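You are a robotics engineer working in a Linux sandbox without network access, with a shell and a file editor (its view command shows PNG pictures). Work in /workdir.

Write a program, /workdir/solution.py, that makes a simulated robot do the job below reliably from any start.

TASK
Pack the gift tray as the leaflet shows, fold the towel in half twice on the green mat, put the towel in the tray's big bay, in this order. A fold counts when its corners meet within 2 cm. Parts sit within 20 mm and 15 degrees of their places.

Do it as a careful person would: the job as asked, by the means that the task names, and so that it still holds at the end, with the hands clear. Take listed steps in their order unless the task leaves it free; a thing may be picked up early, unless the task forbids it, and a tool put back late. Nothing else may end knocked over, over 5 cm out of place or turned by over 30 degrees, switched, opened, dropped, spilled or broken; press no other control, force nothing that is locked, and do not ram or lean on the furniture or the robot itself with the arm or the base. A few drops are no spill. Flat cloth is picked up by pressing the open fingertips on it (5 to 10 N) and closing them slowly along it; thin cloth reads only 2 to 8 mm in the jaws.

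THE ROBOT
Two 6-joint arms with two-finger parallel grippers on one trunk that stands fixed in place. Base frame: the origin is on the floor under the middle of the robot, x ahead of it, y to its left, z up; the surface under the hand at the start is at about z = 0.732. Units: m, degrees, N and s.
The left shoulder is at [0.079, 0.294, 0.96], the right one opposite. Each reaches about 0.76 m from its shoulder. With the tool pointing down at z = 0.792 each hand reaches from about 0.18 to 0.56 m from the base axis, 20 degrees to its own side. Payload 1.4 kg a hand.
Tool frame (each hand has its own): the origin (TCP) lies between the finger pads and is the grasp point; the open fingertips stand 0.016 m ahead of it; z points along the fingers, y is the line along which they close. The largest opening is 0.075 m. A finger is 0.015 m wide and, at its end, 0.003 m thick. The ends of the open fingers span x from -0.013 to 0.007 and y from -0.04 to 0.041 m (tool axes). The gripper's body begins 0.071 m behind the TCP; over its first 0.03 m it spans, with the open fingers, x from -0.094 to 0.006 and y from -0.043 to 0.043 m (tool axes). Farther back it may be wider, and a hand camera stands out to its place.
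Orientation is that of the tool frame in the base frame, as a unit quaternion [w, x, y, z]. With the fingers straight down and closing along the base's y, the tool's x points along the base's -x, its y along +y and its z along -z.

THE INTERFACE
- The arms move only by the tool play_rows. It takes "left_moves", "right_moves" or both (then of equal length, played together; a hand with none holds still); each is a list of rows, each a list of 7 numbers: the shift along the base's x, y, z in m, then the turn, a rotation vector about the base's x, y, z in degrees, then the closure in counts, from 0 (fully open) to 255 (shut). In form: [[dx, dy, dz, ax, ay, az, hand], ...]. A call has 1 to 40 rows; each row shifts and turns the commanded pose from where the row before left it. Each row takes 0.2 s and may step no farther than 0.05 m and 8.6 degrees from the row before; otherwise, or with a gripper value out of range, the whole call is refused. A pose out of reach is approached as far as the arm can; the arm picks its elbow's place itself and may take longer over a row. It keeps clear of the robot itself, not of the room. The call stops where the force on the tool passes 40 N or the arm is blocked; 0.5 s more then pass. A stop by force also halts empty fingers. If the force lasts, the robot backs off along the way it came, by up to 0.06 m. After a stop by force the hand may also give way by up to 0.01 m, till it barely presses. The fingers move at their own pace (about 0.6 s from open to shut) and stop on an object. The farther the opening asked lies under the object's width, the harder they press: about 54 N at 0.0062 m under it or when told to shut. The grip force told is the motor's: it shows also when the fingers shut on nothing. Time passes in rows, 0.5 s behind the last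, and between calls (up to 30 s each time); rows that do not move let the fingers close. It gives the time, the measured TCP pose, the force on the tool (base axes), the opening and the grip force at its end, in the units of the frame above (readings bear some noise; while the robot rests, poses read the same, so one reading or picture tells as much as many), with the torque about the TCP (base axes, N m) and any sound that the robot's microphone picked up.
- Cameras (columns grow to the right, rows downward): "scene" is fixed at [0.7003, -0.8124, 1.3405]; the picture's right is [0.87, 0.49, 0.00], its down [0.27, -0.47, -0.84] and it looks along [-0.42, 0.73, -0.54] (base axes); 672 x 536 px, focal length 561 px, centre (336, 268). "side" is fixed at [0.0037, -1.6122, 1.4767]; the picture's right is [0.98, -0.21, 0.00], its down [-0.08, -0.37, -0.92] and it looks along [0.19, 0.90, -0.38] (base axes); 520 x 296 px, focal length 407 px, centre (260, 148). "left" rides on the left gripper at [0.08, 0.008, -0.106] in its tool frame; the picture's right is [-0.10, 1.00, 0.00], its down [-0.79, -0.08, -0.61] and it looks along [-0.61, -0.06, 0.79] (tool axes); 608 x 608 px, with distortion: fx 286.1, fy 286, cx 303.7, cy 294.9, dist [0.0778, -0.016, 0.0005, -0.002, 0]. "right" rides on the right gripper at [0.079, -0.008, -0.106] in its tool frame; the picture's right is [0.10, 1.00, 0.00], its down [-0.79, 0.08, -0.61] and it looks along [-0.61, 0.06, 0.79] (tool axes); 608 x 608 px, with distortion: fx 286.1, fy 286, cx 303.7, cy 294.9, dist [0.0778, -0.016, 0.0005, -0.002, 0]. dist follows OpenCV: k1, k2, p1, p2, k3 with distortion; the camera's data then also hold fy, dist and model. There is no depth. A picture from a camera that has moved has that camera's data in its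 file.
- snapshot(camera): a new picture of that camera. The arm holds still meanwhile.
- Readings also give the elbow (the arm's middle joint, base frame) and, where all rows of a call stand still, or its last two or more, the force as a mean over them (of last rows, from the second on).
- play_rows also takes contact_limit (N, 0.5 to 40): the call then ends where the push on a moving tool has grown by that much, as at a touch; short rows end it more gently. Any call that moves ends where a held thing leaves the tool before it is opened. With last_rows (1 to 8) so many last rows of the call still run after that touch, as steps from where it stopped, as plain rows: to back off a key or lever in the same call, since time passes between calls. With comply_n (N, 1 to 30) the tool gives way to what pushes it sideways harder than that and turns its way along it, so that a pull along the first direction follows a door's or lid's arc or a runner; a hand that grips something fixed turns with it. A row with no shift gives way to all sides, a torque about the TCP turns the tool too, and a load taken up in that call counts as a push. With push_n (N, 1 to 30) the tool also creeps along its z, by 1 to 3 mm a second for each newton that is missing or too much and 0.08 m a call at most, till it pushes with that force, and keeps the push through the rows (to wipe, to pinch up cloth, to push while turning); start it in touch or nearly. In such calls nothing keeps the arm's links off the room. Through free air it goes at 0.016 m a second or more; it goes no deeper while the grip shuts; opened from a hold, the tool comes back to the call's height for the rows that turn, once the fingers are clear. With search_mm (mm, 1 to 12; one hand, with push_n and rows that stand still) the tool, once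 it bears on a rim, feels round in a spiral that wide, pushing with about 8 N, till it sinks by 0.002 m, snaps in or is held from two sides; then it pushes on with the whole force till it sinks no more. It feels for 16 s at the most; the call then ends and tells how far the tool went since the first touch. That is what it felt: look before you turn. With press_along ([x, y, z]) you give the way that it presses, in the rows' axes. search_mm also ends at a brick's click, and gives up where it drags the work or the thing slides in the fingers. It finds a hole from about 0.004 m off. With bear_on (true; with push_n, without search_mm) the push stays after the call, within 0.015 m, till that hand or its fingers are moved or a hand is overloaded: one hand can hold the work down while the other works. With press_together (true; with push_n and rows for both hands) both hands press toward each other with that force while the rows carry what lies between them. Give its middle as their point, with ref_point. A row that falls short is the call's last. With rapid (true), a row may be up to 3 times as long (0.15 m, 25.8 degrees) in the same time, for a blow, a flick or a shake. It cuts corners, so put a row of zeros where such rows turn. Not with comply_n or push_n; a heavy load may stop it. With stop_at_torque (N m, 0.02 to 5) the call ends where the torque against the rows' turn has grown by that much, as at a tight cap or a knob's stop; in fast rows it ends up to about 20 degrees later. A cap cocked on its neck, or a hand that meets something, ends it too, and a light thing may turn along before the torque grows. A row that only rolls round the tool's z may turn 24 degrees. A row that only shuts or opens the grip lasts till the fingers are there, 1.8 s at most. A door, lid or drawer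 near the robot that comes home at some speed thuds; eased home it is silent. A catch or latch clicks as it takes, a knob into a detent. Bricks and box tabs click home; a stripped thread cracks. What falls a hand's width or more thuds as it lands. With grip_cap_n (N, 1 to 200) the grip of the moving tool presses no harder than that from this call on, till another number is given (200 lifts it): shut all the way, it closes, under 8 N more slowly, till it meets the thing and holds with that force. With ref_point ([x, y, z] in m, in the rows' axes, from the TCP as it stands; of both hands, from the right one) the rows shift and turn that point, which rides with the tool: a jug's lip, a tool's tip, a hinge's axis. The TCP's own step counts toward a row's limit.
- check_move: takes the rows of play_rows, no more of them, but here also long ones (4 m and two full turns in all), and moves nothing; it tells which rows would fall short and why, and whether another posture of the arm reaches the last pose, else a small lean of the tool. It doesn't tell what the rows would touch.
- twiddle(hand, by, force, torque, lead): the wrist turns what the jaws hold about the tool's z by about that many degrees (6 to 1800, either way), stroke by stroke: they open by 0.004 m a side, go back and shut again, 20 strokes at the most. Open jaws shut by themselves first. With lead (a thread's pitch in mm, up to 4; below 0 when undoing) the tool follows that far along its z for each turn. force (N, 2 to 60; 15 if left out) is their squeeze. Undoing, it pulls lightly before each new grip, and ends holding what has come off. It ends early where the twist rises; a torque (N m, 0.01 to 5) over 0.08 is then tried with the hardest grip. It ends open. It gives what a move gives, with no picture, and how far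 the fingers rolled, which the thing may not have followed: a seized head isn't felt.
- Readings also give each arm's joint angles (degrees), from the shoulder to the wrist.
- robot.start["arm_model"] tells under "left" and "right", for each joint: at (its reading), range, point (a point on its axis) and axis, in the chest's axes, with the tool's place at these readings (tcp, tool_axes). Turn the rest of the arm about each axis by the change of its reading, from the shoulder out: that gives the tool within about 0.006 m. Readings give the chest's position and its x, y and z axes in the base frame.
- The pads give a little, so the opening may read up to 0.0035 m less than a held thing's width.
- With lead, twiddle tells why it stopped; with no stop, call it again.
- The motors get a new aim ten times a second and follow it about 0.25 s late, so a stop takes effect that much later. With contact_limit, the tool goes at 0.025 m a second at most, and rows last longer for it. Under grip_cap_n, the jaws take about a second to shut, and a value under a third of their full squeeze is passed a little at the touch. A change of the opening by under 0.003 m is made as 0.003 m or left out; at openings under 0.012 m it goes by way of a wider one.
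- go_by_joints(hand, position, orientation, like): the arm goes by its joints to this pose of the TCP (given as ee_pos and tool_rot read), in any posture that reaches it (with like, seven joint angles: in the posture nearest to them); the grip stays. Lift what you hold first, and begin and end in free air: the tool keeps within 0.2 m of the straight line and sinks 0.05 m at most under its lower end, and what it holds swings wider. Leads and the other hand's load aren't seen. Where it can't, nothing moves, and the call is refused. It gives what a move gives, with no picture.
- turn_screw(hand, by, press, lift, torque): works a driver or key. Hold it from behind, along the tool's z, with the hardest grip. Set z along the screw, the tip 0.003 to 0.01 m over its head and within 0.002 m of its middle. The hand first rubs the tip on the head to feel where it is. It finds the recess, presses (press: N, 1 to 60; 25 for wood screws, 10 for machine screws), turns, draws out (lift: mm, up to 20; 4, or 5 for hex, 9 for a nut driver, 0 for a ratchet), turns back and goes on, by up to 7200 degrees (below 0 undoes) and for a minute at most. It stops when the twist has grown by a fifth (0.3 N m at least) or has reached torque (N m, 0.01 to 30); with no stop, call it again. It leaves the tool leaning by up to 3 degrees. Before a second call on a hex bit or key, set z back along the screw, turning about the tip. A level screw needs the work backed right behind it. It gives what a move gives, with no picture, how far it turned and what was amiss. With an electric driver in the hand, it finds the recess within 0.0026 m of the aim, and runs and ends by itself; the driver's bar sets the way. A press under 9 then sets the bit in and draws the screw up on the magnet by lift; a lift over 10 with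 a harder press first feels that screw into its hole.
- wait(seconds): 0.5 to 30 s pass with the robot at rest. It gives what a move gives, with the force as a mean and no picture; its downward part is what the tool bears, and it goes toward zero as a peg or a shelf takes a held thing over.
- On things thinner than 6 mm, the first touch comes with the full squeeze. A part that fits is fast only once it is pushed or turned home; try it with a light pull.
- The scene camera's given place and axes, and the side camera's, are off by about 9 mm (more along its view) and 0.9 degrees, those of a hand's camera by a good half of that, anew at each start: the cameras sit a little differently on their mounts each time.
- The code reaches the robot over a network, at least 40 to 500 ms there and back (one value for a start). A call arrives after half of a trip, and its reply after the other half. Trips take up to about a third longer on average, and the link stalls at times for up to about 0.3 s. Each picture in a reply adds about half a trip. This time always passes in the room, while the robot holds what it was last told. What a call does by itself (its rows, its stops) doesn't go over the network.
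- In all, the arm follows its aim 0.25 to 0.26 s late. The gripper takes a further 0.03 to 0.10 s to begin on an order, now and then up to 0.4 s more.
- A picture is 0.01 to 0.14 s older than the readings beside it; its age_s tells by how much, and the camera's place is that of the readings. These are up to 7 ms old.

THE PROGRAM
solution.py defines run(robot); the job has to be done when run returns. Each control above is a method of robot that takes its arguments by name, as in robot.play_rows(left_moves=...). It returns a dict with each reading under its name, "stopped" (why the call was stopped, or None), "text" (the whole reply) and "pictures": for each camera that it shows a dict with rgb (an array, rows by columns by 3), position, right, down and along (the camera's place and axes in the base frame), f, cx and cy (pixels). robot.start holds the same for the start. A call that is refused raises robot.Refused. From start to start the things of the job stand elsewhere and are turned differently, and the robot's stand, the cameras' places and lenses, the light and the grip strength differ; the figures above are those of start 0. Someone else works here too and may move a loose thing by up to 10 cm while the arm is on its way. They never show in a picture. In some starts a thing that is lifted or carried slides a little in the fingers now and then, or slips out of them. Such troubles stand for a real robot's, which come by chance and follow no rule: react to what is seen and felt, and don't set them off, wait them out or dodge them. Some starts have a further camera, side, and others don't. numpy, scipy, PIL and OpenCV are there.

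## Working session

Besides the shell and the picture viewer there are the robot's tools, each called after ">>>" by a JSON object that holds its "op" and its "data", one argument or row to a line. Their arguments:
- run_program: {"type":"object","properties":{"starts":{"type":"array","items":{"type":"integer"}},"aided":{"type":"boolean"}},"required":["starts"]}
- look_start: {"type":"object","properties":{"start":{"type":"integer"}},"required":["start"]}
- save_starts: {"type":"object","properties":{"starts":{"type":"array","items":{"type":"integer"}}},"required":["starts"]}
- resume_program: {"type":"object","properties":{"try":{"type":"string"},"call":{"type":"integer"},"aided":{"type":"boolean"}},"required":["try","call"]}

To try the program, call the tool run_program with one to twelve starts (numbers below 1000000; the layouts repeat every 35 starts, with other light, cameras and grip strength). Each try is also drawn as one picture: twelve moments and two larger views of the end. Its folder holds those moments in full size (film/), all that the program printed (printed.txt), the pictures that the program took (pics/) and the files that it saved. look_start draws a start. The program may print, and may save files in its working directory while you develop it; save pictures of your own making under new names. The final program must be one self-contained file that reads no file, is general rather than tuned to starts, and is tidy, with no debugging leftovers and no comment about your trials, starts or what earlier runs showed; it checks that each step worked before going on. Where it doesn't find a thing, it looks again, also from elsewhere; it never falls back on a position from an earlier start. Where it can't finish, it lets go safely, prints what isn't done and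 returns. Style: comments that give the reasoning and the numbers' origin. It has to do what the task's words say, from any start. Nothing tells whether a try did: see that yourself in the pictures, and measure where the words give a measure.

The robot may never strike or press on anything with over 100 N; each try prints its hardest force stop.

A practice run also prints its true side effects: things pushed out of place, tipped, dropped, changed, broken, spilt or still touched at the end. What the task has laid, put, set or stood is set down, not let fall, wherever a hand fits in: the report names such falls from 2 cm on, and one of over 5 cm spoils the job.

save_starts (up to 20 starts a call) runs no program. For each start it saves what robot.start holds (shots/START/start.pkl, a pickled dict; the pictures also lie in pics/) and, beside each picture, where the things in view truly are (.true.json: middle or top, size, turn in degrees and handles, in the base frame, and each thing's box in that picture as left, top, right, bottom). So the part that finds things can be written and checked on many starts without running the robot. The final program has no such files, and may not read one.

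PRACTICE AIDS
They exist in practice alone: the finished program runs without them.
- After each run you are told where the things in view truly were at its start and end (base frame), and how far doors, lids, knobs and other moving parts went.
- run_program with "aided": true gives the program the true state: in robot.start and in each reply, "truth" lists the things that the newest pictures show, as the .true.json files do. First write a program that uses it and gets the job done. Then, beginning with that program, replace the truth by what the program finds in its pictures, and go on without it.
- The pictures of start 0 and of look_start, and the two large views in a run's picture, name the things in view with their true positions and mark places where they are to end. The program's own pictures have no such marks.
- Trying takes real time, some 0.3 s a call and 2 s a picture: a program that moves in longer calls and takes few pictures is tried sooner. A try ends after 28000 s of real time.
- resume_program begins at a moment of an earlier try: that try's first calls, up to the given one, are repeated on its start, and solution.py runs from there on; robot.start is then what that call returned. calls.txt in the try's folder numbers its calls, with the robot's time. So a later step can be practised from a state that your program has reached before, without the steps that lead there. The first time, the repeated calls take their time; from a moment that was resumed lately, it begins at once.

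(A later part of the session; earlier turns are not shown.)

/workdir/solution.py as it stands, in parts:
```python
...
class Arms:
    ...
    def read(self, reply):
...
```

```bash
cd /workdir; cat src/l_job.py; cat src/j_pack.py
```

```text
# ---------------------------------------------------------------------------------------------
# The job
# ---------------------------------------------------------------------------------------------

def check_tray(scene):
    """Look over the packed parts, since one may have pushed another, and set right what is amiss."""
    for _ in range(3):
        view = scene.look_at(carry(scene.arms.calibration.tray, (0.02, -0.09, 0)), 0.28, steep=True)
        if view is None or all(scene.recheck(part, view) and scene.is_packed(part) for part in scene.parts):
            return
        for part in scene.parts:
            pack(scene, part)


def withdraw(scene):
    """Set down what a hand still holds, and take both hands well clear."""
    arms, space = scene.arms, scene.space()
    for hand in HANDS:
        with contextlib.suppress(Trouble, arms.robot.Refused):
            if arms.squeeze[hand] > 5:
                arms.rise(hand, 0.015 - space.headroom(carry(arms.tool(hand), hand_points(OPEN)), 0.0), pace=0.2)
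                arms.grip([hand], OPEN, rows=4)
            if arms.tool(hand)[2, 3] < SAFE_Z - 0.01:
                arms.rise(hand, SAFE_Z - arms.tool(hand)[2, 3])
            arms.travel(hand, PARKED[hand], space)


def run(robot):
    scene = Scene(Arms(robot))
    towel = Towel(scene)
    steps = [("finding the things", scene.explore)]
    steps += [(f"packing the {part.name}", functools.partial(pack, scene, part)) for part in scene.parts]
    steps += [("checking the tray", functools.partial(check_tray, scene)), ("the first fold", towel.fold_first),
              ("the second fold", towel.fold_second), ("putting the towel in the big bay", towel.stow)]
    try:
        while steps:
            steps[0][1]()
            steps.pop(0)
    except (Trouble, robot.Refused) as trouble:
        print(f"Stopped because {trouble}. Not done: {', '.join(name for name, _ in steps)}.")
    finally:
        withdraw(scene)


# ---------------------------------------------------------------------------------------------
# Packing the parts
# ---------------------------------------------------------------------------------------------

FOAM_SQUEEZED = 0.54      # the full grip squeezes a foam slide to this share of its width


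class Slip(Exception):
    """The part has left the jaws."""


class Move:
    """One part taken up and set down by one hand, with a look before every step."""

    def __init__(self, scene, part, plan):
        self.scene, self.arms, self.part, self.plan, self.hand = scene, scene.arms, part, plan, plan.hand
        self.hold, self.width = part.grips[part.holds[plan.grip]], part.width(part.holds[plan.grip])
        self.squeezed = self.width * (FOAM_SQUEEZED if part.soft else 1.0)
        self.held = inverse(self.hold)          # the part's pose in the tool frame
        self.goal = inverse(self.arms.calibration.tray) @ plan.goal      # it moves with the tray

    def approach(self):
        """Bring the open jaws around the part, if it still lies as planned; tells whether they are."""
        arms, scene, hand, part = self.arms, self.scene, self.hand, self.part
        planned, grip = part.pose, part.grips[self.plan.grip]
        heights = (max(HOVER, SAFE_Z - (planned @ grip)[2, 3]), HOVER)
        tool = next(tool for tool in (arms.above(hand, planned @ grip, h) for h in heights) if tool is not None)
        scene.go(hand, arms.reach(hand, [tool])[0], self.plan.opening)
        for height in (HOVER / 2, 0.0):
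            if not scene.recheck(part, scene.look(hand)) or not part.is_near(planned, 0.008, 6):
                return False
            tool = arms.above(hand, part.pose @ grip, height)
            if tool is None:
                return False
            if not arms.arrive(hand, tool):      # the fingers have landed on something
                self.give_up_grip()
                return False
        return True

    def close(self):
        """Shut the jaws; tells whether they hold the part."""
        arms, hand, part = self.arms, self.hand, self.part
        # The jaws centre the part and turn it square; the rest of the hand's miss stays.
        miss = inverse(arms.tool(hand)) @ part.pose @ part.grips[self.plan.grip]
        self.held = shifted(self.held, miss[:3, 3] * (1, 0, 1))
        if not part.soft:
            arms.grip([hand], self.width - 0.002, rows=3)      # slowly, so as not to knock it
        for _ in range(3):
            if not arms.grip([hand], 0.0, rows=2):
                break
        if -0.008 < arms.opening[hand] - self.squeezed < 0.015:
            return True
        arms.grip([hand], self.plan.opening, rows=3)
        self.give_up_grip()
        return False

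    def give_up_grip(self):
        """Have the part looked at afresh, and prefer other pinches from now on."""
        if self.part.pose is not None:
            self.part.lose()
        self.part.grip_costs.reshape(-1, TILTS)[self.plan.grip // TILTS] += 3

    def check(self, result=None):
        """Pass on the result of a move, unless the jaws have shut on nothing."""
        if self.arms.opening[self.hand] < self.squeezed / 2:
            raise Slip()
        return result

    def has_slid(self):
        """See how the part sits in the jaws. Under 5 mm and 7 degrees, the eyes are as likely to err."""
        squeeze = self.arms.opening[self.hand] / self.width if self.part.soft else 1.0
        seen = self.scene.in_jaws(self.part, self.held, squeeze, self.scene.look(self.hand))
        distance, angle = gap(inverse(self.held), inverse(seen))
        if distance < 0.005 and angle < 7:
            self.held = shifted(self.held, 0.3 * carry(seen - self.held, self.part.middle))
            return False
        self.held, self.hold = seen, inverse(seen)
        return True

    def find_way(self, to_towel):
        """A path for the lifted part to above its goal, or else to the next best one; None if none."""
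        hand, tray, planner = self.hand, self.arms.calibration.tray, Planner(self.scene, self.part)
        start = shifted(self.arms.tool(hand), -CARRY_LIFTS[0] * UP)
        choices = [((tray @ self.goal)[None], 0.0), planner.relays([self.goal[:3, :3]])]
        if self.scene.in_tray(tray @ self.goal):
            choices = choices[1:] if to_towel else [choices[0], planner.places(), choices[1]]
        for (goals, costs), spare in itertools.product(choices, (0.0, 0.005)):
            goals = goals + spare * (pose(UP) - np.eye(4))       # the fingertips may now reach lower
            costs = costs + planner.strain(hand, goals, self.hold[None], room=0.5)[:, 0]
            way = planner.way(hand, start, self.hold, self.width, goals, costs)
            if way:
                self.goal = inverse(tray) @ goals[way[0]]
                return way[1]
        return None

    def carry(self, to_towel):
        """Take the lifted part over, on a new way whenever it has slid; tells whether it got there."""
        arms, hand = self.arms, self.hand
        for _ in range(4):
            path = self.find_way(to_towel)
            if path is None:
                return False
            stopped = (self.check(arms.move({hand: [arms.calibration.true_tool(hand, path[0])]}, pace=0.3))
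                       or self.check(arms.follow({hand: path}, pace=0.5)))
            if not (self.has_slid() or stopped):
                break
        return not stopped

    def lower(self):
        """Set the part down on its goal; tells whether it got all the way down."""
        arms, hand, tray = self.arms, self.hand, self.arms.calibration.tray
        goal, in_tray = tray @ self.goal @ inverse(self.held), self.scene.in_tray(tray @ self.goal)
        for height in (arms.tool(hand)[2, 3] - goal[2, 3], 0.008, 0.0):
            tool = arms.above(hand, goal, height)
            if tool is None:
                return False
            if not self.check(arms.arrive(hand, tool, strokes=2)):
                return height < 0.01 and not in_tray      # on the towel there is nothing else to meet
        if in_tray and self.part.nudge:
            self.check(arms.arrive(hand, shifted(goal, self.part.nudge * tray[:3, 1]), strokes=2))
        return True

    def deliver(self):
        """Lift, carry and lower the part. What will not go into the tray is taken to the towel."""
        for misses in range(4):
            self.check(self.arms.rise(self.hand, CARRY_LIFTS[0], pace=0.25))
            self.has_slid()
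            if not self.carry(to_towel=misses > 1):
                return False
            if self.lower():
                return True
        return False

    def put_down(self):
        """With no way to go, lower the part onto whatever is under it."""
        load = np.vstack([carry(self.held, self.part.surface), hand_points(round(self.width + RELEASE_SPARE, 3))])
        headroom = self.scene.space(without=self.part).headroom(carry(self.arms.tool(self.hand), load), 0.0)
        self.arms.rise(self.hand, -headroom, pace=0.2)

    def release(self, delivered):
        """Let go, and see whether the part stays as it was set down."""
        arms, scene, hand, part = self.arms, self.scene, self.hand, self.part
        if not delivered:
            self.put_down()
        position, axes = (arms.tool(hand) @ self.held)[:3, 3], (arms.calibration.tray @ self.goal)[:3, :3]
        expected = part.pose = scene.rested(part, pose(position, axes))
        arms.grip([hand], min(self.width + RELEASE_SPARE + 0.002, OPEN), rows=2)
        arms.rise(hand, HOVER)
        view = scene.look(hand)
        if delivered:
            scene.recheck(part, view)
        if part.pose is not None:
            if not (delivered and part.is_near(expected, 0.009, 8)):
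                part.lose()
            elif scene.in_tray(part.pose):
                scene.inspect(part, view)

    def run(self):
        try:
            if not (self.approach() and self.close()):
                return
        except Trouble:
            return self.give_up_grip()
        try:
            try:
                delivered = self.deliver()
            except Trouble:
                delivered = False
            self.release(delivered)
        except Slip:
            self.part.pose = self.arms.tool(self.hand) @ self.held
            self.part.lose()


def tug(scene, part, hand, tool, shift):
    """Move a part along the table with the shut fingertips: pressed on foam, or else from behind."""
    arms, planned = scene.arms, part.pose
    scene.go(hand, arms.reach(hand, [arms.above(hand, tool, HOVER)])[0], 0.0)
    if scene.recheck(part, scene.look(hand)) and part.is_near(planned, 0.008, 6):
        tool = shifted(tool, (part.pose - planned)[:3, 3])
        if all(end is not None and arms.arrive(hand, end) for end in (arms.above(hand, tool, z) for z in (0.03, 0.002))):
            press = dict(push_n=4, press_along=[0, 0, -1]) if part.soft else {}
            arms.grip([hand], 0.0, rows=5, **press)
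            arms.move({hand: [shifted(arms.tool(hand), shift)]}, pace=0.12, **press)
            part.pose = shifted(part.pose, shift)
        part.lose()


def clear_around(scene, part):
    """Move the nearest loose neighbour that can be taken onto the towel; tells whether one was."""
    loose = [other for other in scene.others(part) if not scene.is_packed(other)]
    for other in sorted(loose, key=lambda other: gap(other.pose, part.pose)[0]):
        planner = Planner(scene, other)
        plan = gap(other.pose, part.pose)[0] < 0.2 and planner.plan_either(*planner.relays())
        if plan:
            Move(scene, other, plan).run()
            return True
    return False


def pack(scene, part):
    """Bring one part to its place, in as many moves as that takes."""
    for _ in range(12):
        for lost in scene.parts:
            if lost.pose is None:
                scene.search(lost)
        if scene.is_packed(part):
            return
        planner = Planner(scene, part)
        plan = planner.next_move()
        way = None if plan else planner.tug()
        if plan:
            Move(scene, part, plan).run()
        elif way:
            tug(scene, part, *way)
        elif not clear_around(scene, part):
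            raise Trouble(f"no hand can take the {part.name}")
    raise Trouble(f"the {part.name} did not get to its place")
```

```bash
cd /workdir; python3 dev/build.py aid.py spy.py e12.py e15.py; python3 -c "import ast;ast.parse(open('solution.py').read())"; cat dev/aid.py dev/spy.py dev/e12.py dev/e15.py; cat dev/ev.py; cat dev/sm.py
```

```text
# ---- development harness (never part of the final program)
import pickle, time, traceback
np.set_printoptions(linewidth=220,suppress=True,precision=4)
def out(*a):
    with open('out.txt','a') as f: print(*a,file=f)
class Tap:
    """logs calls and keeps pictures"""
    def __init__(s,robot):
        s.robot=robot; s.start=robot.start; s.Refused=robot.Refused; s.log=[]; s.last=robot.start; s.T={}; s.n=0; s.t0=time.time(); s.note(robot.start)
    def note(s,r):
        T=r.get('truth') or []; T=T['things'] if isinstance(T,dict) else T
        for t in T: s.T[t['name']]=t
        return T
    def play_rows(s,**k):
        t=time.time(); r=s.robot.play_rows(**k); s.last=r; s.n+=1
        hs=[h for h in HANDS if h+'_moves' in k]
        out('#%d t%.1f (%.0f+%.1f)'%(s.n,r['t'],t-s.t0,time.time()-t),len(k[hs[0]+'_moves']),{a:b for a,b in k.items() if 'moves' not in a} or '',*[x for h in hs for x in (h[0],r[h+'_ee_pos'],np.delete(r[h+'_joint angles'],2).round().astype(int),'F',r[h+'_contact_force'],'w',r[h+'_gripper_width'],r[h+'_grasp_force'])],r['stopped'] or '', [l for l in r['text'].split('\n') if 'sound' in l.lower() or 'heard' in l.lower()] or '')
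        return r
    def snapshot(s,camera):
        t=time.time(); r=s.robot.snapshot(camera=camera); s.n+=1; T=s.note(r)
        s.log.append(dict(n=s.n,cam=camera,pic=dict(r['pictures'][camera]),truth=T,read={k:v for k,v in s.last.items() if k not in('pictures','truth','text')}))
        out('#%d snap'%s.n,camera,'idx',len(s.log)-1,'(%.1f)'%(time.time()-t))
        return r
    def save(s,**extra):
        pickle.dump(dict(log=s.log,T=s.T,**extra),open('log.pkl','wb'))
_pic=Arms.picture
def _picture(self,hand):
    v=_pic(self,hand); self.robot.log[-1].update(joints=v.joints,slack=v.slack,opening=v.opening,view=None); return v
Arms.picture=_picture
def gauge(arms,T):
    m=T['green mat']; return arms.calibration.mat@inverse(flat_pose(*m['top'][:2],MAT_Z,wrap(m['yaw']+90,180)))
NAMES=['blue left-foot slide','blue right-foot slide','soap bar','nail brush','bubble bath']
real_run=run
def run(robot):
    tap=Tap(robot); arms=Arms(tap)
    try: arms=experiment(tap,arms) or arms
    except Exception: out(traceback.format_exc()); print(traceback.format_exc().strip().split("\n")[-1])
    tap.save(state=arms.calibration.state,cov=arms.calibration.covariance,gains=arms.gains)
def checkpoint(tap,obj):
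    class P(pickle.Pickler):
        def persistent_id(s,o):
            if o is tap: return 'tap'
            if isinstance(o,type) and o.__name__ in globals() and globals()[o.__name__] is o: return 'cls:'+o.__name__
    with open('ck_%d.pkl'%tap.n,'wb') as f: P(f).dump((obj,tap.T))
    out('CHECKPOINT',tap.n)
def restore(tap,run,n):
    class U(pickle.Unpickler):
        def persistent_load(s,p): return tap if p=='tap' else globals()[p[4:]]
    obj,T=U(open(f'/workdir/runs/{run}/ck_{n}.pkl','rb')).load(); tap.T={**T,**tap.T}; tap.n=n; return obj
# ---- logs what the program believes against the truth (if aided)
def part_truth(tap,arms,part,like=None):
    n=NAMES[['left slide','right slide','soap','brush','bottle'].index(part.name)]; t=tap.T.get(n)
    if t is None or 'green mat' not in tap.T: return None,{}
    F=gauge(arms,tap.T)@flat_pose(*t['centre'][:2],t['foot_top_z'][0],t['yaw']+(90 if 'slide' in n else 0))
    if like is not None:
        F=min((F@flat_pose(0,0,0,u-part.turns[0]) for u in (part.turns if len(part.turns)<4 else range(360))),key=lambda f:gap(f,like)[1])
    return F,t
def show(F): return 'None' if F is None else '(%.0f,%.0f,%.0f|%.0f t%.0f)'%(*F[:3,3]*1e3,yaw_of(F),np.degrees(np.arccos(np.clip(F[2,2],-1,1))))
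def perr(sc,part,P):
    if P is None: return 'LOST'
    F,t=part_truth(sc.arms.robot,sc.arms,part,P)
    if F is None: return show(P)
    e=(carry(P,part.middle)-carry(gauge(sc.arms,sc.arms.robot.T),t['centre']))*1e3
    return '%s err %s yaw %.0f truetilt %d'%(show(P),e.round().astype(int),yaw_of(inverse(F)@P),t['tilt'])
def spy(cls,name,after):
    f=getattr(cls,name)
    def g(self,*a,**k):
        t=time.process_time(); r=f(self,*a,**k); after(self,a,r,time.process_time()-t); return r
    setattr(cls,name,g)
def _mark(sc,part,kind,prior):
    sc.arms.robot.log[-1].update(part=part.name,kind=kind,prior=prior,state=sc.arms.calibration.state.copy())
_last={}
spy(Scene,'match',lambda s,a,r,t:_last.__setitem__(a[0].name,r))
spy(Scene,'look',lambda s,a,r,t:s.arms.robot.log[-1].update(camera=r.camera,tool=r.tool,state=s.arms.calibration.state.copy(),poses={p.name:p.pose for p in s.parts}))
spy(Scene,'recheck',lambda s,a,r,t:(_mark(s,a[0],'rest',a[0].pose),out('RECHECK',a[0].name,r,perr(s,a[0],a[0].pose),'q%.2f s%.2f'%_last[a[0].name][2:],[(p.name,'q%.2f s%.2f'%_last[p.name][2:]) for p in s.parts if p.pose is None] or '')))
spy(Scene,'search',lambda s,a,r,t:out('SEARCHED',a[0].name,perr(s,a[0],a[0].pose),'%.0fs'%t))
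spy(Scene,'examine',lambda s,a,r,t:out('EXAMINED',a[0].name,r,a[1].round(3)))
spy(Scene,"inspect",lambda s,a,r,t:out("INSPECTED",a[0].name,perr(s,a[0],a[0].pose),s.is_packed(a[0])))
spy(Scene,"follow_tray",lambda s,a,r,t:out("!TRAY",show(s.arms.calibration.tray)))
spy(Planner,"tug",lambda s,a,r,t:out("TUG",s.part.name,r and (r[0],r[2])))
spy(Scene,'explore',lambda s,a,r,t:[out('FOUND',p.name,perr(s,p,p.pose)) for p in s.parts]+[out('explore %.0fs'%t)])
def _slid(m,a,r,t):
    P=m.arms.tool(m.hand)@m.held; _mark(m.scene,m.part,'held',P); q=_last[m.part.name]
    out('SLID' if r else 'INHAND',m.part.name,perr(m.scene,m.part,P),'q%.2f s%.2f'%q[2:],'w',m.arms.opening[m.hand])
spy(Move,'has_slid',_slid)
for _n in ('approach','close','carry','lower','deliver'): spy(Move,_n,lambda m,a,r,t,_n=_n:r or out('FAILED',_n,m.part.name))
spy(Part,'lose',lambda p,a,r,t:out('LOSE',p.name,p.hint.round(3)))
def _plan(P,a,pl,t):
    part=P.part
    if not pl: return out('PLAN NONE',part.name)
    g=part.grips[pl.grip]; T=part.pose@g
    out('PLAN',part.name,pl.hand,'c%.1f'%pl.cost,'tilt%d'%np.degrees(np.arcsin(-T[2,0])),'pin',((g[:3,3]+g[:3,:3]@PINCH)*1e3).round(),'hd%d'%np.degrees(np.arctan2(-g[0,1],g[1,1])),'w%d o%d'%(part.width(pl.grip)*1e3,pl.opening*1e3),'goal',show(pl.goal),'%.1fs'%t)
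spy(Planner,'next_move',_plan)
def report(tap,sc):
    tap.snapshot('scene')
    for p in sc.parts:
        F,t=part_truth(tap,sc.arms,p)
        if F is not None: F=inverse(sc.arms.calibration.tray)@F; print(p.name,((F[:2,3]-p.place)*1e3).round(),round(yaw_of(F)),end='; ')
def mm(arms,p): return (carry(inverse(arms.calibration.mat),p)*1e3).round(1).tolist()
def tcorners(tap,arms,label='',snap=False):
    if snap and 'towel' in tap.T: tap.snapshot('scene')
    if 'towel' not in tap.T: return np.zeros((4,3))
    t=tap.T['towel']; G=gauge(arms,tap.T); c=carry(G,np.array(t.get('own_corners') or t['corners']))
    L=carry(inverse(arms.calibration.mat),c)*1e3; d=lambda i,j:(L[i]-L[j])[:2].round().astype(int).tolist()
    out('TOWEL',label,L.round().astype(int).tolist(),'c1-c0',d(1,0),'c2-c3',d(2,3),'c2-c0',d(2,0),'c3-c0',d(3,0))
    return L
def flat_spread(L): return round(max(np.linalg.norm((a-b)[:2]) for a in L for b in L))
def _meas(T,a,r,t):
    f=inverse(T.arms.calibration.mat)@T.frame; out('MEASURED',T.layers,(f[:2,3]*1e3).round(),round(yaw_of(f),1),[mm(T.arms,c)[:2] for c in T.corners.values()]); tcorners(T.arms.robot,T.arms,'m%d'%T.layers)
    T.arms.robot.log[-1].update(towel=(T.layers,T.frame,T.half))
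spy(Towel,'measure',_meas)
def _pinch(T,a,r,t):
    out('PINCH' if r else '!PINCH FAILED',T.layers,[T.arms.opening[h] for h in a[2]],r and {h:round(p*1e3,1) for h,p in r.items()},'corners',[mm(T.arms,T.corner(a[0],al))[:2] for al in a[1].values()])
spy(Towel,'pinch',_pinch)
spy(Towel,'left_behind',lambda T,a,r,t:r and out('!LEFT BEHIND'))
def _pose(T,a,r,t,n):
    R=(r[0] if isinstance(r,tuple) else r); out(n,a[0] if isinstance(a[0],str) else '',mm(T.arms,carry(R,(0,0,.016))),'z',R[:3,2].round(2),'y',R[:3,1].round(2),r[1] if isinstance(r,tuple) else '')
for _n in ('pinch_pose','landing_pose','hanging_pose'): spy(Towel,_n,lambda T,a,r,t,_n=_n:_pose(T,a,r,t,_n))
_look=Scene.look
def _tl(s,h):
    v=_look(s,h)
    if getattr(s,'tw',0) and s.arms.opening[h]<.015: tcorners(s.arms.robot,s.arms,'held'); out('  tip',mm(s.arms,carry(v.tool,(0,0,.016))))
    return v
Scene.look=_tl
_grip=Arms.grip
def _tg(s,hands,opening,rows=1,**o):
    rel=rows==4 and opening>.04 and 'towel' in s.robot.T and getattr(s,'tw',0)
    if rel:
        for h in hands: s.picture(h)
        tcorners(s.robot,s,'landed'); out('  LANDED',{h:mm(s,carry(s.tool(h),(0,0,.016))) for h in hands})
    return _grip(s,hands,opening,rows,**o)
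Arms.grip=_tg
def variant(options):
    import os,random; v=random.Random(os.urandom(8)).choice(options); out('VARIANT',v); print('V',v,end=' '); return v
def towel_part(tap,sc):
    arms=sc.arms; sc.tw=arms.tw=1; T=Towel(sc); T.measure(); checkpoint(tap,T)
    T.fold(FAR,{'right':RIGHT,'left':LEFT},range(0,50,5),.055,{'right':.012*RIGHT,'left':.003*RIGHT}); checkpoint(tap,T); L=tcorners(tap,arms); print('F1',(L[1]-L[0])[:2].round(),(L[2]-L[3])[:2].round(),end=' ')
    T.fold(LEFT,{'left':NEAR},[0],.08,{'left':.001*RIGHT}); checkpoint(tap,T); L=tcorners(tap,arms); print('F2',(L[1:]-L[0])[:,:2].round().astype(int).tolist(),flat_spread(L),end=' ')
    globals()['PEEL']=variant((0.,.05,.09)); T.stow(); sc.look_at(carry(arms.calibration.tray,(0,.09,0)),.28,steep=True); L=tcorners(tap,arms,'stowed'); print('S',(L[1:]-L[0])[:,:2].round().astype(int).tolist(),flat_spread(L))
    for h in HANDS: sc.go(h,PARKED[h])
def experiment(tap,arms):
    sc=Scene(arms); sc.explore(); towel_part(tap,sc)
# the whole job, with logs
import resource
SC=[]
spy(Scene,'__init__',lambda s,a,r,t:SC.append(s))
def rss(): return resource.getrusage(resource.RUSAGE_SELF).ru_maxrss//1024
spy(Scene,'explore',lambda s,a,r,t:(checkpoint(s.arms.robot,s),out('RSS',rss())))
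_pack=pack
def pack(sc,p): _pack(sc,p); checkpoint(sc.arms.robot,sc)
def _f1(T,a,r,t): L=tcorners(T.arms.robot,T.arms); out('F1',(L[1]-L[0])[:2].round(),(L[2]-L[3])[:2].round()); checkpoint(T.arms.robot,T)
def _f2(T,a,r,t): L=tcorners(T.arms.robot,T.arms); out('F2',(L[1:]-L[0])[:,:2].round().astype(int).tolist(),flat_spread(L)); checkpoint(T.arms.robot,T)
def _st(T,a,r,t): L=tcorners(T.arms.robot,T.arms); out('FS',(L[1:]-L[0])[:,:2].round().astype(int).tolist(),flat_spread(L))
spy(Towel,'fold_first',_f1); spy(Towel,'fold_second',_f2); spy(Towel,'stow',_st)
def experiment(tap,arms):
    try: real_run(tap)
    except Exception: out(traceback.format_exc()); print(traceback.format_exc()[-300:])
    out('RSS',rss()); tap.snapshot('scene'); sc=SC[0]; txt=[]
    for p in sc.parts:
        F,t=part_truth(tap,sc.arms,p)
        if F is not None: F=inverse(sc.arms.calibration.tray)@F; txt+=[p.name,((F[:2,3]-p.place)*1e3).round(),round(yaw_of(F))]
    out('PARTS',*txt); return sc.arms
import sys,re,glob
for f in sorted(glob.glob(f'/workdir/runs/{sys.argv[1]}_*/out.txt')):
    print(f.split('/')[-2]); n=''
    for l in open(f):
        if l[0]=='#': n=l.split()[0]
        m=re.search(r'err \[(.*?)\] yaw (\S+) truetilt (\d+)',l)
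        bad=m and (max(abs(float(x)) for x in m[1].split())>5 or abs(float(m[2]))>5 or int(m[3])>5)
        if bad or 'stopped' in l or 'held thing' in l or l.startswith(('SEARCH','TROUBLE','Trace','SLID','FAILED','LOSE','PLAN NONE','EXAMINED','TUG','!')) or ' False ' in l: print('  ',n,l.strip()[:170] if l[0]!='#' else l.strip()[-110:])
    print('   last',n)
import sys,glob
for d in sorted(sum((glob.glob('/workdir/runs/%s_*'%r) for r in sys.argv[1:]),[])):
    L=open(d+'/out.txt').read().split('\n')
    print(d[14:],*[l for l in L if l.startswith(('F1','F2','FS'))],'|',sum('PINCH FAILED' in l for l in L),'pf',sum('LEFT BEH' in l for l in L),'lb',[l.split()[2] for l in L if l.startswith('PINCH 4')],*[l for l in L if l.startswith('RSS')][-1:])
```

```bash
cd /workdir; cat src/k_towel.py
```

```text
# ---------------------------------------------------------------------------------------------
# The towel
# ---------------------------------------------------------------------------------------------

LAYER, LOOSE_LAYER = 0.0033, 0.006       # one layer of the towel, pressed and lying loose
OUTSIDE = 0.008          # the outer fingertip lands on the mat this far beyond the edge it pinches
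PRESS = {"push_n": 7, "press_along": [0, 0, -1]}      # in the middle of the range that picks up flat cloth
# By the number of layers: how far from the corner the edge is pinched, the opening it takes to
# gather all the layers, the least that the jaws read when they hold them, and how far beyond the
# fingertips the edge comes to lie when they let go.
Bite = collections.namedtuple("Bite", "inset opening least flap")
BITES = {1: Bite(0.030, 0.032, 0.0015, 0.007), 2: Bite(0.040, 0.046, 0.0052, 0.024), 4: Bite(0.050, 0.074, 0.0098, 0.060)}
# The towel's edges, by the way they face in its own axes. Two of them add up to a corner.
FAR, NEAR, LEFT, RIGHT = np.array([(1, 0), (-1, 0), (0, 1), (0, -1)])
CORNERS = list(itertools.product((-1, 1), repeat=2))
HOP_STEPS = 24
BAY_MIDDLE, BAY_HALF = np.array([0.0, 0.090]), np.array([0.130, 0.090])      # the big bay, in the tray's axes


def patch(origin, first, second, cells, spacing):
    """Points on a grid that reaches so many cells to both sides of its origin, along two directions."""
    u, v = np.mgrid[-cells[0]:cells[0] + 1, -cells[1]:cells[1] + 1] * spacing
    return origin + u[..., None] * first + v[..., None] * second


def fingertips(tool):
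    return carry(tool, (0, 0, FINGERTIP_Z))


def steepest_first(views, point):
    """The views that look down on a point within 45 degrees of the vertical."""
    slopes = [(-unit(point - view.camera[:3, 3])[2], view) for view in views]
    return [view for slope, view in sorted(slopes, key=lambda pair: -pair[0]) if slope > 0.7]


def hop(start, end, height):
    """Tool poses that take a pinched edge over: low, so that the layer below is not dragged along."""
    length = np.linalg.norm((end - start)[:2, 3])
    return [shifted(blend(start, end, share), min(height, 1.2 * share * length, 0.9 * (1 - share) * length) * UP)
            for share in np.linspace(0, 1, HOP_STEPS + 1)[1:]]


class Towel:
    """The towel on the mat: a rectangle with its x away from the robot, of one or more layers."""

    def __init__(self, scene):
        self.scene, self.arms = scene, scene.arms
        self.layers, self.half = 1, TOWEL_HALF
        self.frame, self.space, self.views, self.corners = None, None, [], {}

    def direction(self, facing):
        return self.frame[:3, :2] @ facing

    def corner(self, outward, along):
        return self.corners[tuple(outward + along)]

    # ---- Seeing it

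    def covers(self, view, points):
        """1 at points of the mat that a view shows under the towel, -1 at bare ones, 0 at hidden ones.

        Glare on the table is as white as the stripes, so off the mat only blue counts.
        """
        on_mat = (np.abs(carry(inverse(self.arms.calibration.mat), points)[..., :2]) < MAT_HALF - 0.002).all(-1)
        cloth, blue = (np.float32(view.clear * (2.0 * mask - 1)) for mask in (~(view.green | view.table | view.wood), view.blue))
        # A point is under the towel only if the towel is seen above it at all heights of the pile.
        levels = [view.project(points + height * UP) for height in (0.001, self.layers * LOOSE_LAYER - 0.001)]
        return np.min([np.where(on_mat, sample(cloth, pixels), sample(blue, pixels)) for pixels in levels], axis=0)

    def find_corner(self, views, guess, which):
        """The corner within 4 cm of a guess; None if no view shows one.

        A square of cloth with a bare border on two sides scores 1, a straight edge only 0.75.
        """
        points = patch(guess, *(self.frame[:3, :2] * which).T, (54, 54), 0.001)
        u, v = np.mgrid[-14:15, -14:15]
        inside, border = np.maximum(u, v) < 0, (np.maximum(u, v) > 0) & (np.maximum(u, v) < 7)
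        for view in steepest_first(views, guess):
            covered = self.covers(view, points)
            scores = sum(cv2.filter2D(np.float32(sign * covered > 0.5), -1, part / part.sum() / 2)
                         for sign, part in ((1, inside), (-1, border)))[14:-14, 14:-14]
            if scores.max() > 0.86:
                return points[14:-14, 14:-14][scores > scores.max() - 0.005].mean(0)
        return None

    def find_edge(self, views, point, outward):
        """Where the towel ends on a line through a point, within 2 cm of it; None if no view shows it."""
        points = patch(point, self.direction(outward), np.cross(UP, self.direction(outward)), (48, 24), 0.0005)
        for view in steepest_first(views, point):
            covered = self.covers(view, points).mean(1)
            k = covered.cumsum().argmax()
            if 8 <= k < len(covered) - 9 and covered[k - 8:k].mean() > 0.3 and covered[k + 1:k + 9].mean() < -0.3:
                return points[k:k + 2].mean((0, 1))
        return None

    def measure(self):
        """Look at the towel from above, find its rectangle, and then each of the corners."""
        self.space, self.views = self.scene.space(), []

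        def look_at(spot, distance):
            self.views += filter(None, [self.scene.look_at(spot, distance, steep=True)])

        for side in (LEFT, RIGHT):
            look_at(carry(self.frame, np.r_[0.6 * side * self.half, 0]), 0.28)
        points = np.dstack([TABLE_GRID.points, np.full(TABLE_GRID.shape, MAT_Z)])
        covered = sum((self.covers(view, points) for view in self.views), np.zeros(TABLE_GRID.shape))
        covered[(np.abs(TABLE_GRID.local(self.arms.calibration.mat)) > MAT_HALF + 0.005).any(-1)] = -0.5
        x, y, yaw = find_rectangle(covered, self.half, yaw_of(self.frame) + np.arange(-30, 31, 2))
        self.frame = flat_pose(x, y, MAT_Z, yaw)
        beyond = (np.abs(TABLE_GRID.local(self.frame)) - self.half).max(-1)
        if max(np.sum(covered[beyond < -0.012] < -0.5), np.sum(covered[beyond > 0.02] > 0.5)) > 0.03 * np.sum(beyond < 0):
            raise Trouble("the towel does not lie on the mat as it should")
        for which in CORNERS:
            guess = carry(self.frame, np.r_[which * self.half, 0])
            if self.find_corner(self.views, guess, which) is None:
                look_at(guess, 0.2)
            self.corners[which] = guess
            self.update_corner(self.views, which)

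    def edge_point(self, outward, along):
        """The point of the edge that faces `outward` that is a bite's inset from the edge `along`."""
        point = self.corner(outward, along) - BITES[self.layers].inset * self.direction(along)
        found = self.find_edge(self.views, point, outward)
        return point if found is None else found

    def update_corner(self, views, which):
        found = self.find_corner(views, self.corners[tuple(which)], which)
        if found is not None:
            self.corners[tuple(which)] = found

    # ---- Holding it

    def usable(self, hand, tool, opening):
        """Whether the arm can come down to this pose at the cloth."""
        path = self.arms.reach(hand, [shifted(tool, height * UP) for height in (0.0, 0.008, 0.05)], room=3.0)
        return path is not None and all(self.arms.headroom(hand, joints, self.space, margin, width) > 0 for joints, margin, width
                                        in zip(path[1:], (0.004, TRAVEL_MARGIN), (opening, OPEN)))

    def pinch_pose(self, hand, outward, along, skews):
        """The pose in which a hand pinches an edge, facing along it, and its skew.

        The hand is banked so that one fingertip is on the mat and the other on the cloth. It is
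        tilted, and turned outwards by a skew, as far as the arm needs to reach.
        """
        opening, side = BITES[self.layers].opening, outward[1] * along[0] - outward[0] * along[1]
        point = self.edge_point(outward, along) + (0.001 + self.layers * LAYER / 2) * UP
        bank = math.degrees(math.asin(self.layers * LAYER / opening))
        for skew, tilt in sorted(itertools.product(skews, range(-24, 45, 4)), key=lambda a: a[0] + 1.2 * abs(a[1] - 8)):
            closing = rot_z(-side * skew) @ self.direction(outward)
            tool = tip_pose(point + (OUTSIDE - opening / 2) * closing,
                            math.degrees(math.atan2(closing[1], closing[0])) + 90 * side, tilt, side * bank)
            if self.usable(hand, tool, opening):
                return tool, skew
        raise Trouble(f"the {hand} hand cannot reach the towel's edge")

    def pinch(self, outward, corners, tools):
        """Gather an edge between the fingertips and lift it a little.

        Returns how far from its corner each hand holds it; None if one holds nothing.
        """
        arms, bite, hands = self.arms, BITES[self.layers], list(tools)
        for hand in HANDS:
            if hand != hands[0]:
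                arms.travel(hand, PARKED[hand], self.space)
        for hand, along in corners.items():
            arms.travel(hand, arms.reach(hand, [shifted(tools[hand], 0.05 * UP)])[0], self.space)
            planned, view = self.edge_point(outward, along), self.scene.look(hand)
            seen = self.find_edge([view], planned, outward)
            if seen is not None and np.linalg.norm(seen - planned) > 0.012:
                return None
        arms.grip(hands, bite.opening, rows=2)
        for height in (0.008, 0.008, 0.0):
            arms.move({hand: [shifted(tool, height * UP)] for hand, tool in tools.items()}, pace=0.3)
        arms.grip(hands, bite.opening, rows=5, **PRESS)
        insets = {hand: (self.corner(outward, along) - fingertips(arms.tool(hand))) @ self.direction(along)
                  for hand, along in corners.items()}
        # The press stays while the jaws shut, unless a stop ends it. They shut by 4 mm a row, but
        # under 12 mm by 6: there, the gripper may leave a small step out.
        for press in ({}, PRESS):
            steps = np.r_[np.arange(max(arms.opening[hand] for hand in hands) - 0.004, 0.011, -0.004), 0.006, 0, 0]
            if not arms.send({hand: [np.eye(4)] * (len(steps) + 1) for hand in hands}, dict.fromkeys(hands, steps), **press):
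                break
        for _ in range(2):      # the first stroke may do no more than take back the press
            arms.move({hand: [shifted(arms.tool(hand), (tools[hand][2, 3] + 0.02 - arms.tool(hand)[2, 3]) * UP)]
                       for hand in hands}, pace=0.3)
        if self.holds(hands):
            return insets
        self.let_go(tools)
        return None

    def holds(self, hands):
        return all(self.arms.opening[hand] > BITES[self.layers].least and self.arms.squeeze[hand] > 5 for hand in hands)

    def let_go(self, tools):
        """Lay the pinched cloth down at these poses, open the jaws slowly and rise from it."""
        arms = self.arms
        for _ in range(2):
            arms.move({hand: [tool] for hand, tool in tools.items()}, pace=0.3)
        arms.grip(list(tools), min(BITES[self.layers].opening + 0.012, OPEN), rows=4)
        for hand in tools:
            arms.rise(hand, 0.07, pace=0.4)

    def left_behind(self, view, outward, along):
        """Whether a view shows cloth still lying at a corner that should have been lifted."""
        inward = -self.direction(outward), -self.direction(along)
        return self.covers(view, patch(self.corner(outward, along) + 0.012 * sum(inward), *inward, (8, 8), 0.001)).mean() > 0.6

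    # ---- Folding it

    def landing_point(self, outward, along, inset):
        """Where the fingertips have to go for the corner they hold to meet the opposite one."""
        offset = self.direction(BITES[self.layers].flap * outward - inset * along)
        return self.corner(-outward, along) + offset + (0.007 + self.layers * LAYER) * UP

    def landing_pose(self, hand, outward, along, start, skew, height):
        """The pose in which a hand lays the edge it has pinched on the opposite one.

        Turned over, the cloth has its skew mirrored. The hand leans so that the edge falls outwards.
        """
        side, across = outward[1] * along[0] - outward[0] * along[1], self.direction(outward)
        point = self.landing_point(outward, along, BITES[self.layers].inset)
        heading = math.degrees(math.atan2(across[1], across[0]))
        options = itertools.product(range(-10, 50, 5), range(-40, 25, 5), range(-24, 45, 4))
        for turn, bank, tilt in sorted(options, key=lambda a: 1.5 * abs(a[0] - skew) + abs(a[1] - 15) + abs(a[2] - 8)):
            tool = tip_pose(point, heading + side * (90 + turn), tilt, -side * bank)
            if self.usable(hand, tool, 0.03) and self.arms.reach(hand, hop(start, tool, height), -1.0) is not None:
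                return tool
        raise Trouble(f"the {hand} hand cannot lay the towel's edge down")

    def try_to_fold(self, outward, corners, skews, height, bias):
        """One attempt at a fold. If the cloth is not held, it is laid back; tells whether it is over."""
        arms, starts, ends = self.arms, {}, {}
        for hand, along in corners.items():
            starts[hand], skew = self.pinch_pose(hand, outward, along, skews)
            ends[hand] = self.landing_pose(hand, outward, along, starts[hand], skew, height)
        insets = self.pinch(outward, corners, starts)
        if insets is None:
            return False
        paths = {hand: hop(arms.tool(hand), ends[hand], height) for hand in corners}
        last = round(0.075 / self.half[abs(outward[1])] / 2 * HOP_STEPS)      # the steps of the last 75 mm
        arms.move({hand: path[:-last] for hand, path in paths.items()}, pace=0.4)
        # The lower layer slides on the mat as it is pinched and lifted, so see where it is now.
        shifts, lost = {}, not self.holds(corners)
        for hand, along in corners.items():
            view = self.scene.look(hand)
            self.update_corner([view], along - outward)
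            lost |= self.left_behind(view, outward, along)
            landing = self.landing_point(outward, along, insets[hand]) + self.direction(bias[hand])
            shifts[hand] = (landing - fingertips(ends[hand])) * (1, 1, 0)
        if lost:
            arms.move({hand: hop(arms.tool(hand), starts[hand], 0.02) for hand in corners}, pace=0.4)
            self.let_go(starts)
            return False
        for hand, shift in shifts.items():
            paths[hand] = [shifted(tool, share * shift) for tool, share in zip(paths[hand][-last:], np.linspace(0.4, 1, last))]
        arms.move(paths, pace=0.3)
        self.let_go({hand: path[-1] for hand, path in paths.items()})
        return True

    def fold(self, outward, corners, skews, height, bias):
        """Take the edge that faces `outward` over to the opposite one; each hand holds one corner."""
        for _ in range(4):
            if self.try_to_fold(outward, corners, skews, height, bias):
                break
            self.measure()
        else:
            raise Trouble("the towel could not be held")
        self.frame = shifted(self.frame, -self.direction(outward * self.half / 2))
        self.layers, self.half = 2 * self.layers, self.half * (1 - np.abs(outward) / 2)
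        self.measure()

    def fold_first(self):
        """The far edge onto the near one, with both hands.

        The hands part by 6 mm to take up slack. The upper layer is laid a little to the right, as
        the second fold will push its left edge out by 16 mm on the inside of the bend.
        """
        self.frame = self.arms.calibration.mat
        self.measure()
        self.fold(FAR, {"right": RIGHT, "left": LEFT}, range(0, 50, 5), 0.055,
                  {"right": 0.012 * RIGHT + 0.002 * NEAR, "left": 0.006 * RIGHT + 0.002 * FAR})

    def fold_second(self):
        """The left end onto the right one, held near its loose corners."""
        self.fold(LEFT, {"left": NEAR}, [0], 0.08, {"left": 0.001 * RIGHT})

    # ---- Putting it in the tray

    def hanging_pose(self, point, heading, lean=0):
        """The pose in which the right hand holds the towel at this point, as near to this lean as it can."""
        options = itertools.product(range(-20, 50, 5), range(-45, 46, 5))
        for tilt, bank in sorted(options, key=lambda a: abs(a[0] - 5) + abs(a[1] - lean)):
            tool = tip_pose(point, heading, tilt, bank)
            joints = self.arms.reach("right", [tool], room=4.0)
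            if joints is not None and self.arms.headroom("right", joints[0], self.space, 0.004, 0.012) > 0:
                return tool
        raise Trouble("the right hand cannot carry the towel to the tray")

    def try_to_lift(self):
        """Pinch the end with the four corners and peel it up; tells whether the towel hangs from the hand."""
        arms, tools = self.arms, {"right": self.pinch_pose("right", RIGHT, NEAR, [0])[0]}
        spot = self.edge_point(RIGHT, NEAR) + self.direction(0.09 * LEFT)
        peeled, hanging = (self.hanging_pose(spot + height * UP, yaw_of(self.frame)) for height in (0.075, 0.205))
        if self.pinch(RIGHT, {"right": NEAR}, tools) is None:
            return False
        arms.move({"right": [peeled]}, pace=0.4)
        if self.left_behind(self.scene.look("right"), RIGHT, NEAR) or not self.holds(["right"]):
            self.let_go(tools)
            return False
        arms.move({"right": [hanging]}, pace=0.5)
        return True

    def stow(self):
        """Lay the hanging towel along the big bay, its crease first, so that the corners stay together."""
        arms, tray, bite = self.arms, self.arms.calibration.tray, BITES[self.layers]
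        # The towel hangs with its middle under the jaws, and ends with its middle in that of the bay.
        x, y = self.half[1] - bite.flap - 0.003, BAY_MIDDLE[1] - self.half[0] + bite.inset
        way = [(x - 0.125, BAY_MIDDLE[1], 0.2, 0), (x - 0.125, BAY_MIDDLE[1], 0.145, 0), (x, y, 0.028, 12)]
        over, touching, laid = (self.hanging_pose(carry(tray, point), yaw_of(tray) + 90, lean) for *point, lean in way)
        for _ in range(4):
            if self.try_to_lift():
                break
            self.measure()
        else:
            raise Trouble("the folded towel could not be held")
        arms.follow({"right": joint_line(arms.joints["right"], arms.reach("right", [over])[0])}, pace=0.5)
        arms.move({"right": pose_line(over, touching, laid)[1:]}, pace=0.3)
        self.let_go({"right": laid})
        self.check_stowed()

    def check_stowed(self):
        """The folded towel has to hide its own area of the bay's floor, and nothing of the rim."""
        tray = self.arms.calibration.tray
        view = self.scene.look_at(carry(tray, np.r_[BAY_MIDDLE, 0]), 0.28, steep=True) or self.scene.look("right")
        cells = patch(np.r_[BAY_MIDDLE, TRAY_TOP_Z - TRAY_FLOOR_Z], *np.eye(3)[:2], (53, 37), 0.0025)
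        beyond = (np.abs(cells[..., :2] - BAY_MIDDLE) - BAY_HALF).max(-1)
        on_rim, inside = (sample(np.float32(view.blue), view.project(carry(tray, cells - drop * UP))) for drop in (0, 0.008))
        share = inside[beyond < 0].mean() * BAY_HALF.prod() / self.half.prod()
        if on_rim[beyond > 0].mean() > 0.1 or not 0.6 < share < 1.15:      # a sixth of the towel is white
            raise Trouble("the towel does not lie folded in the big bay")
```

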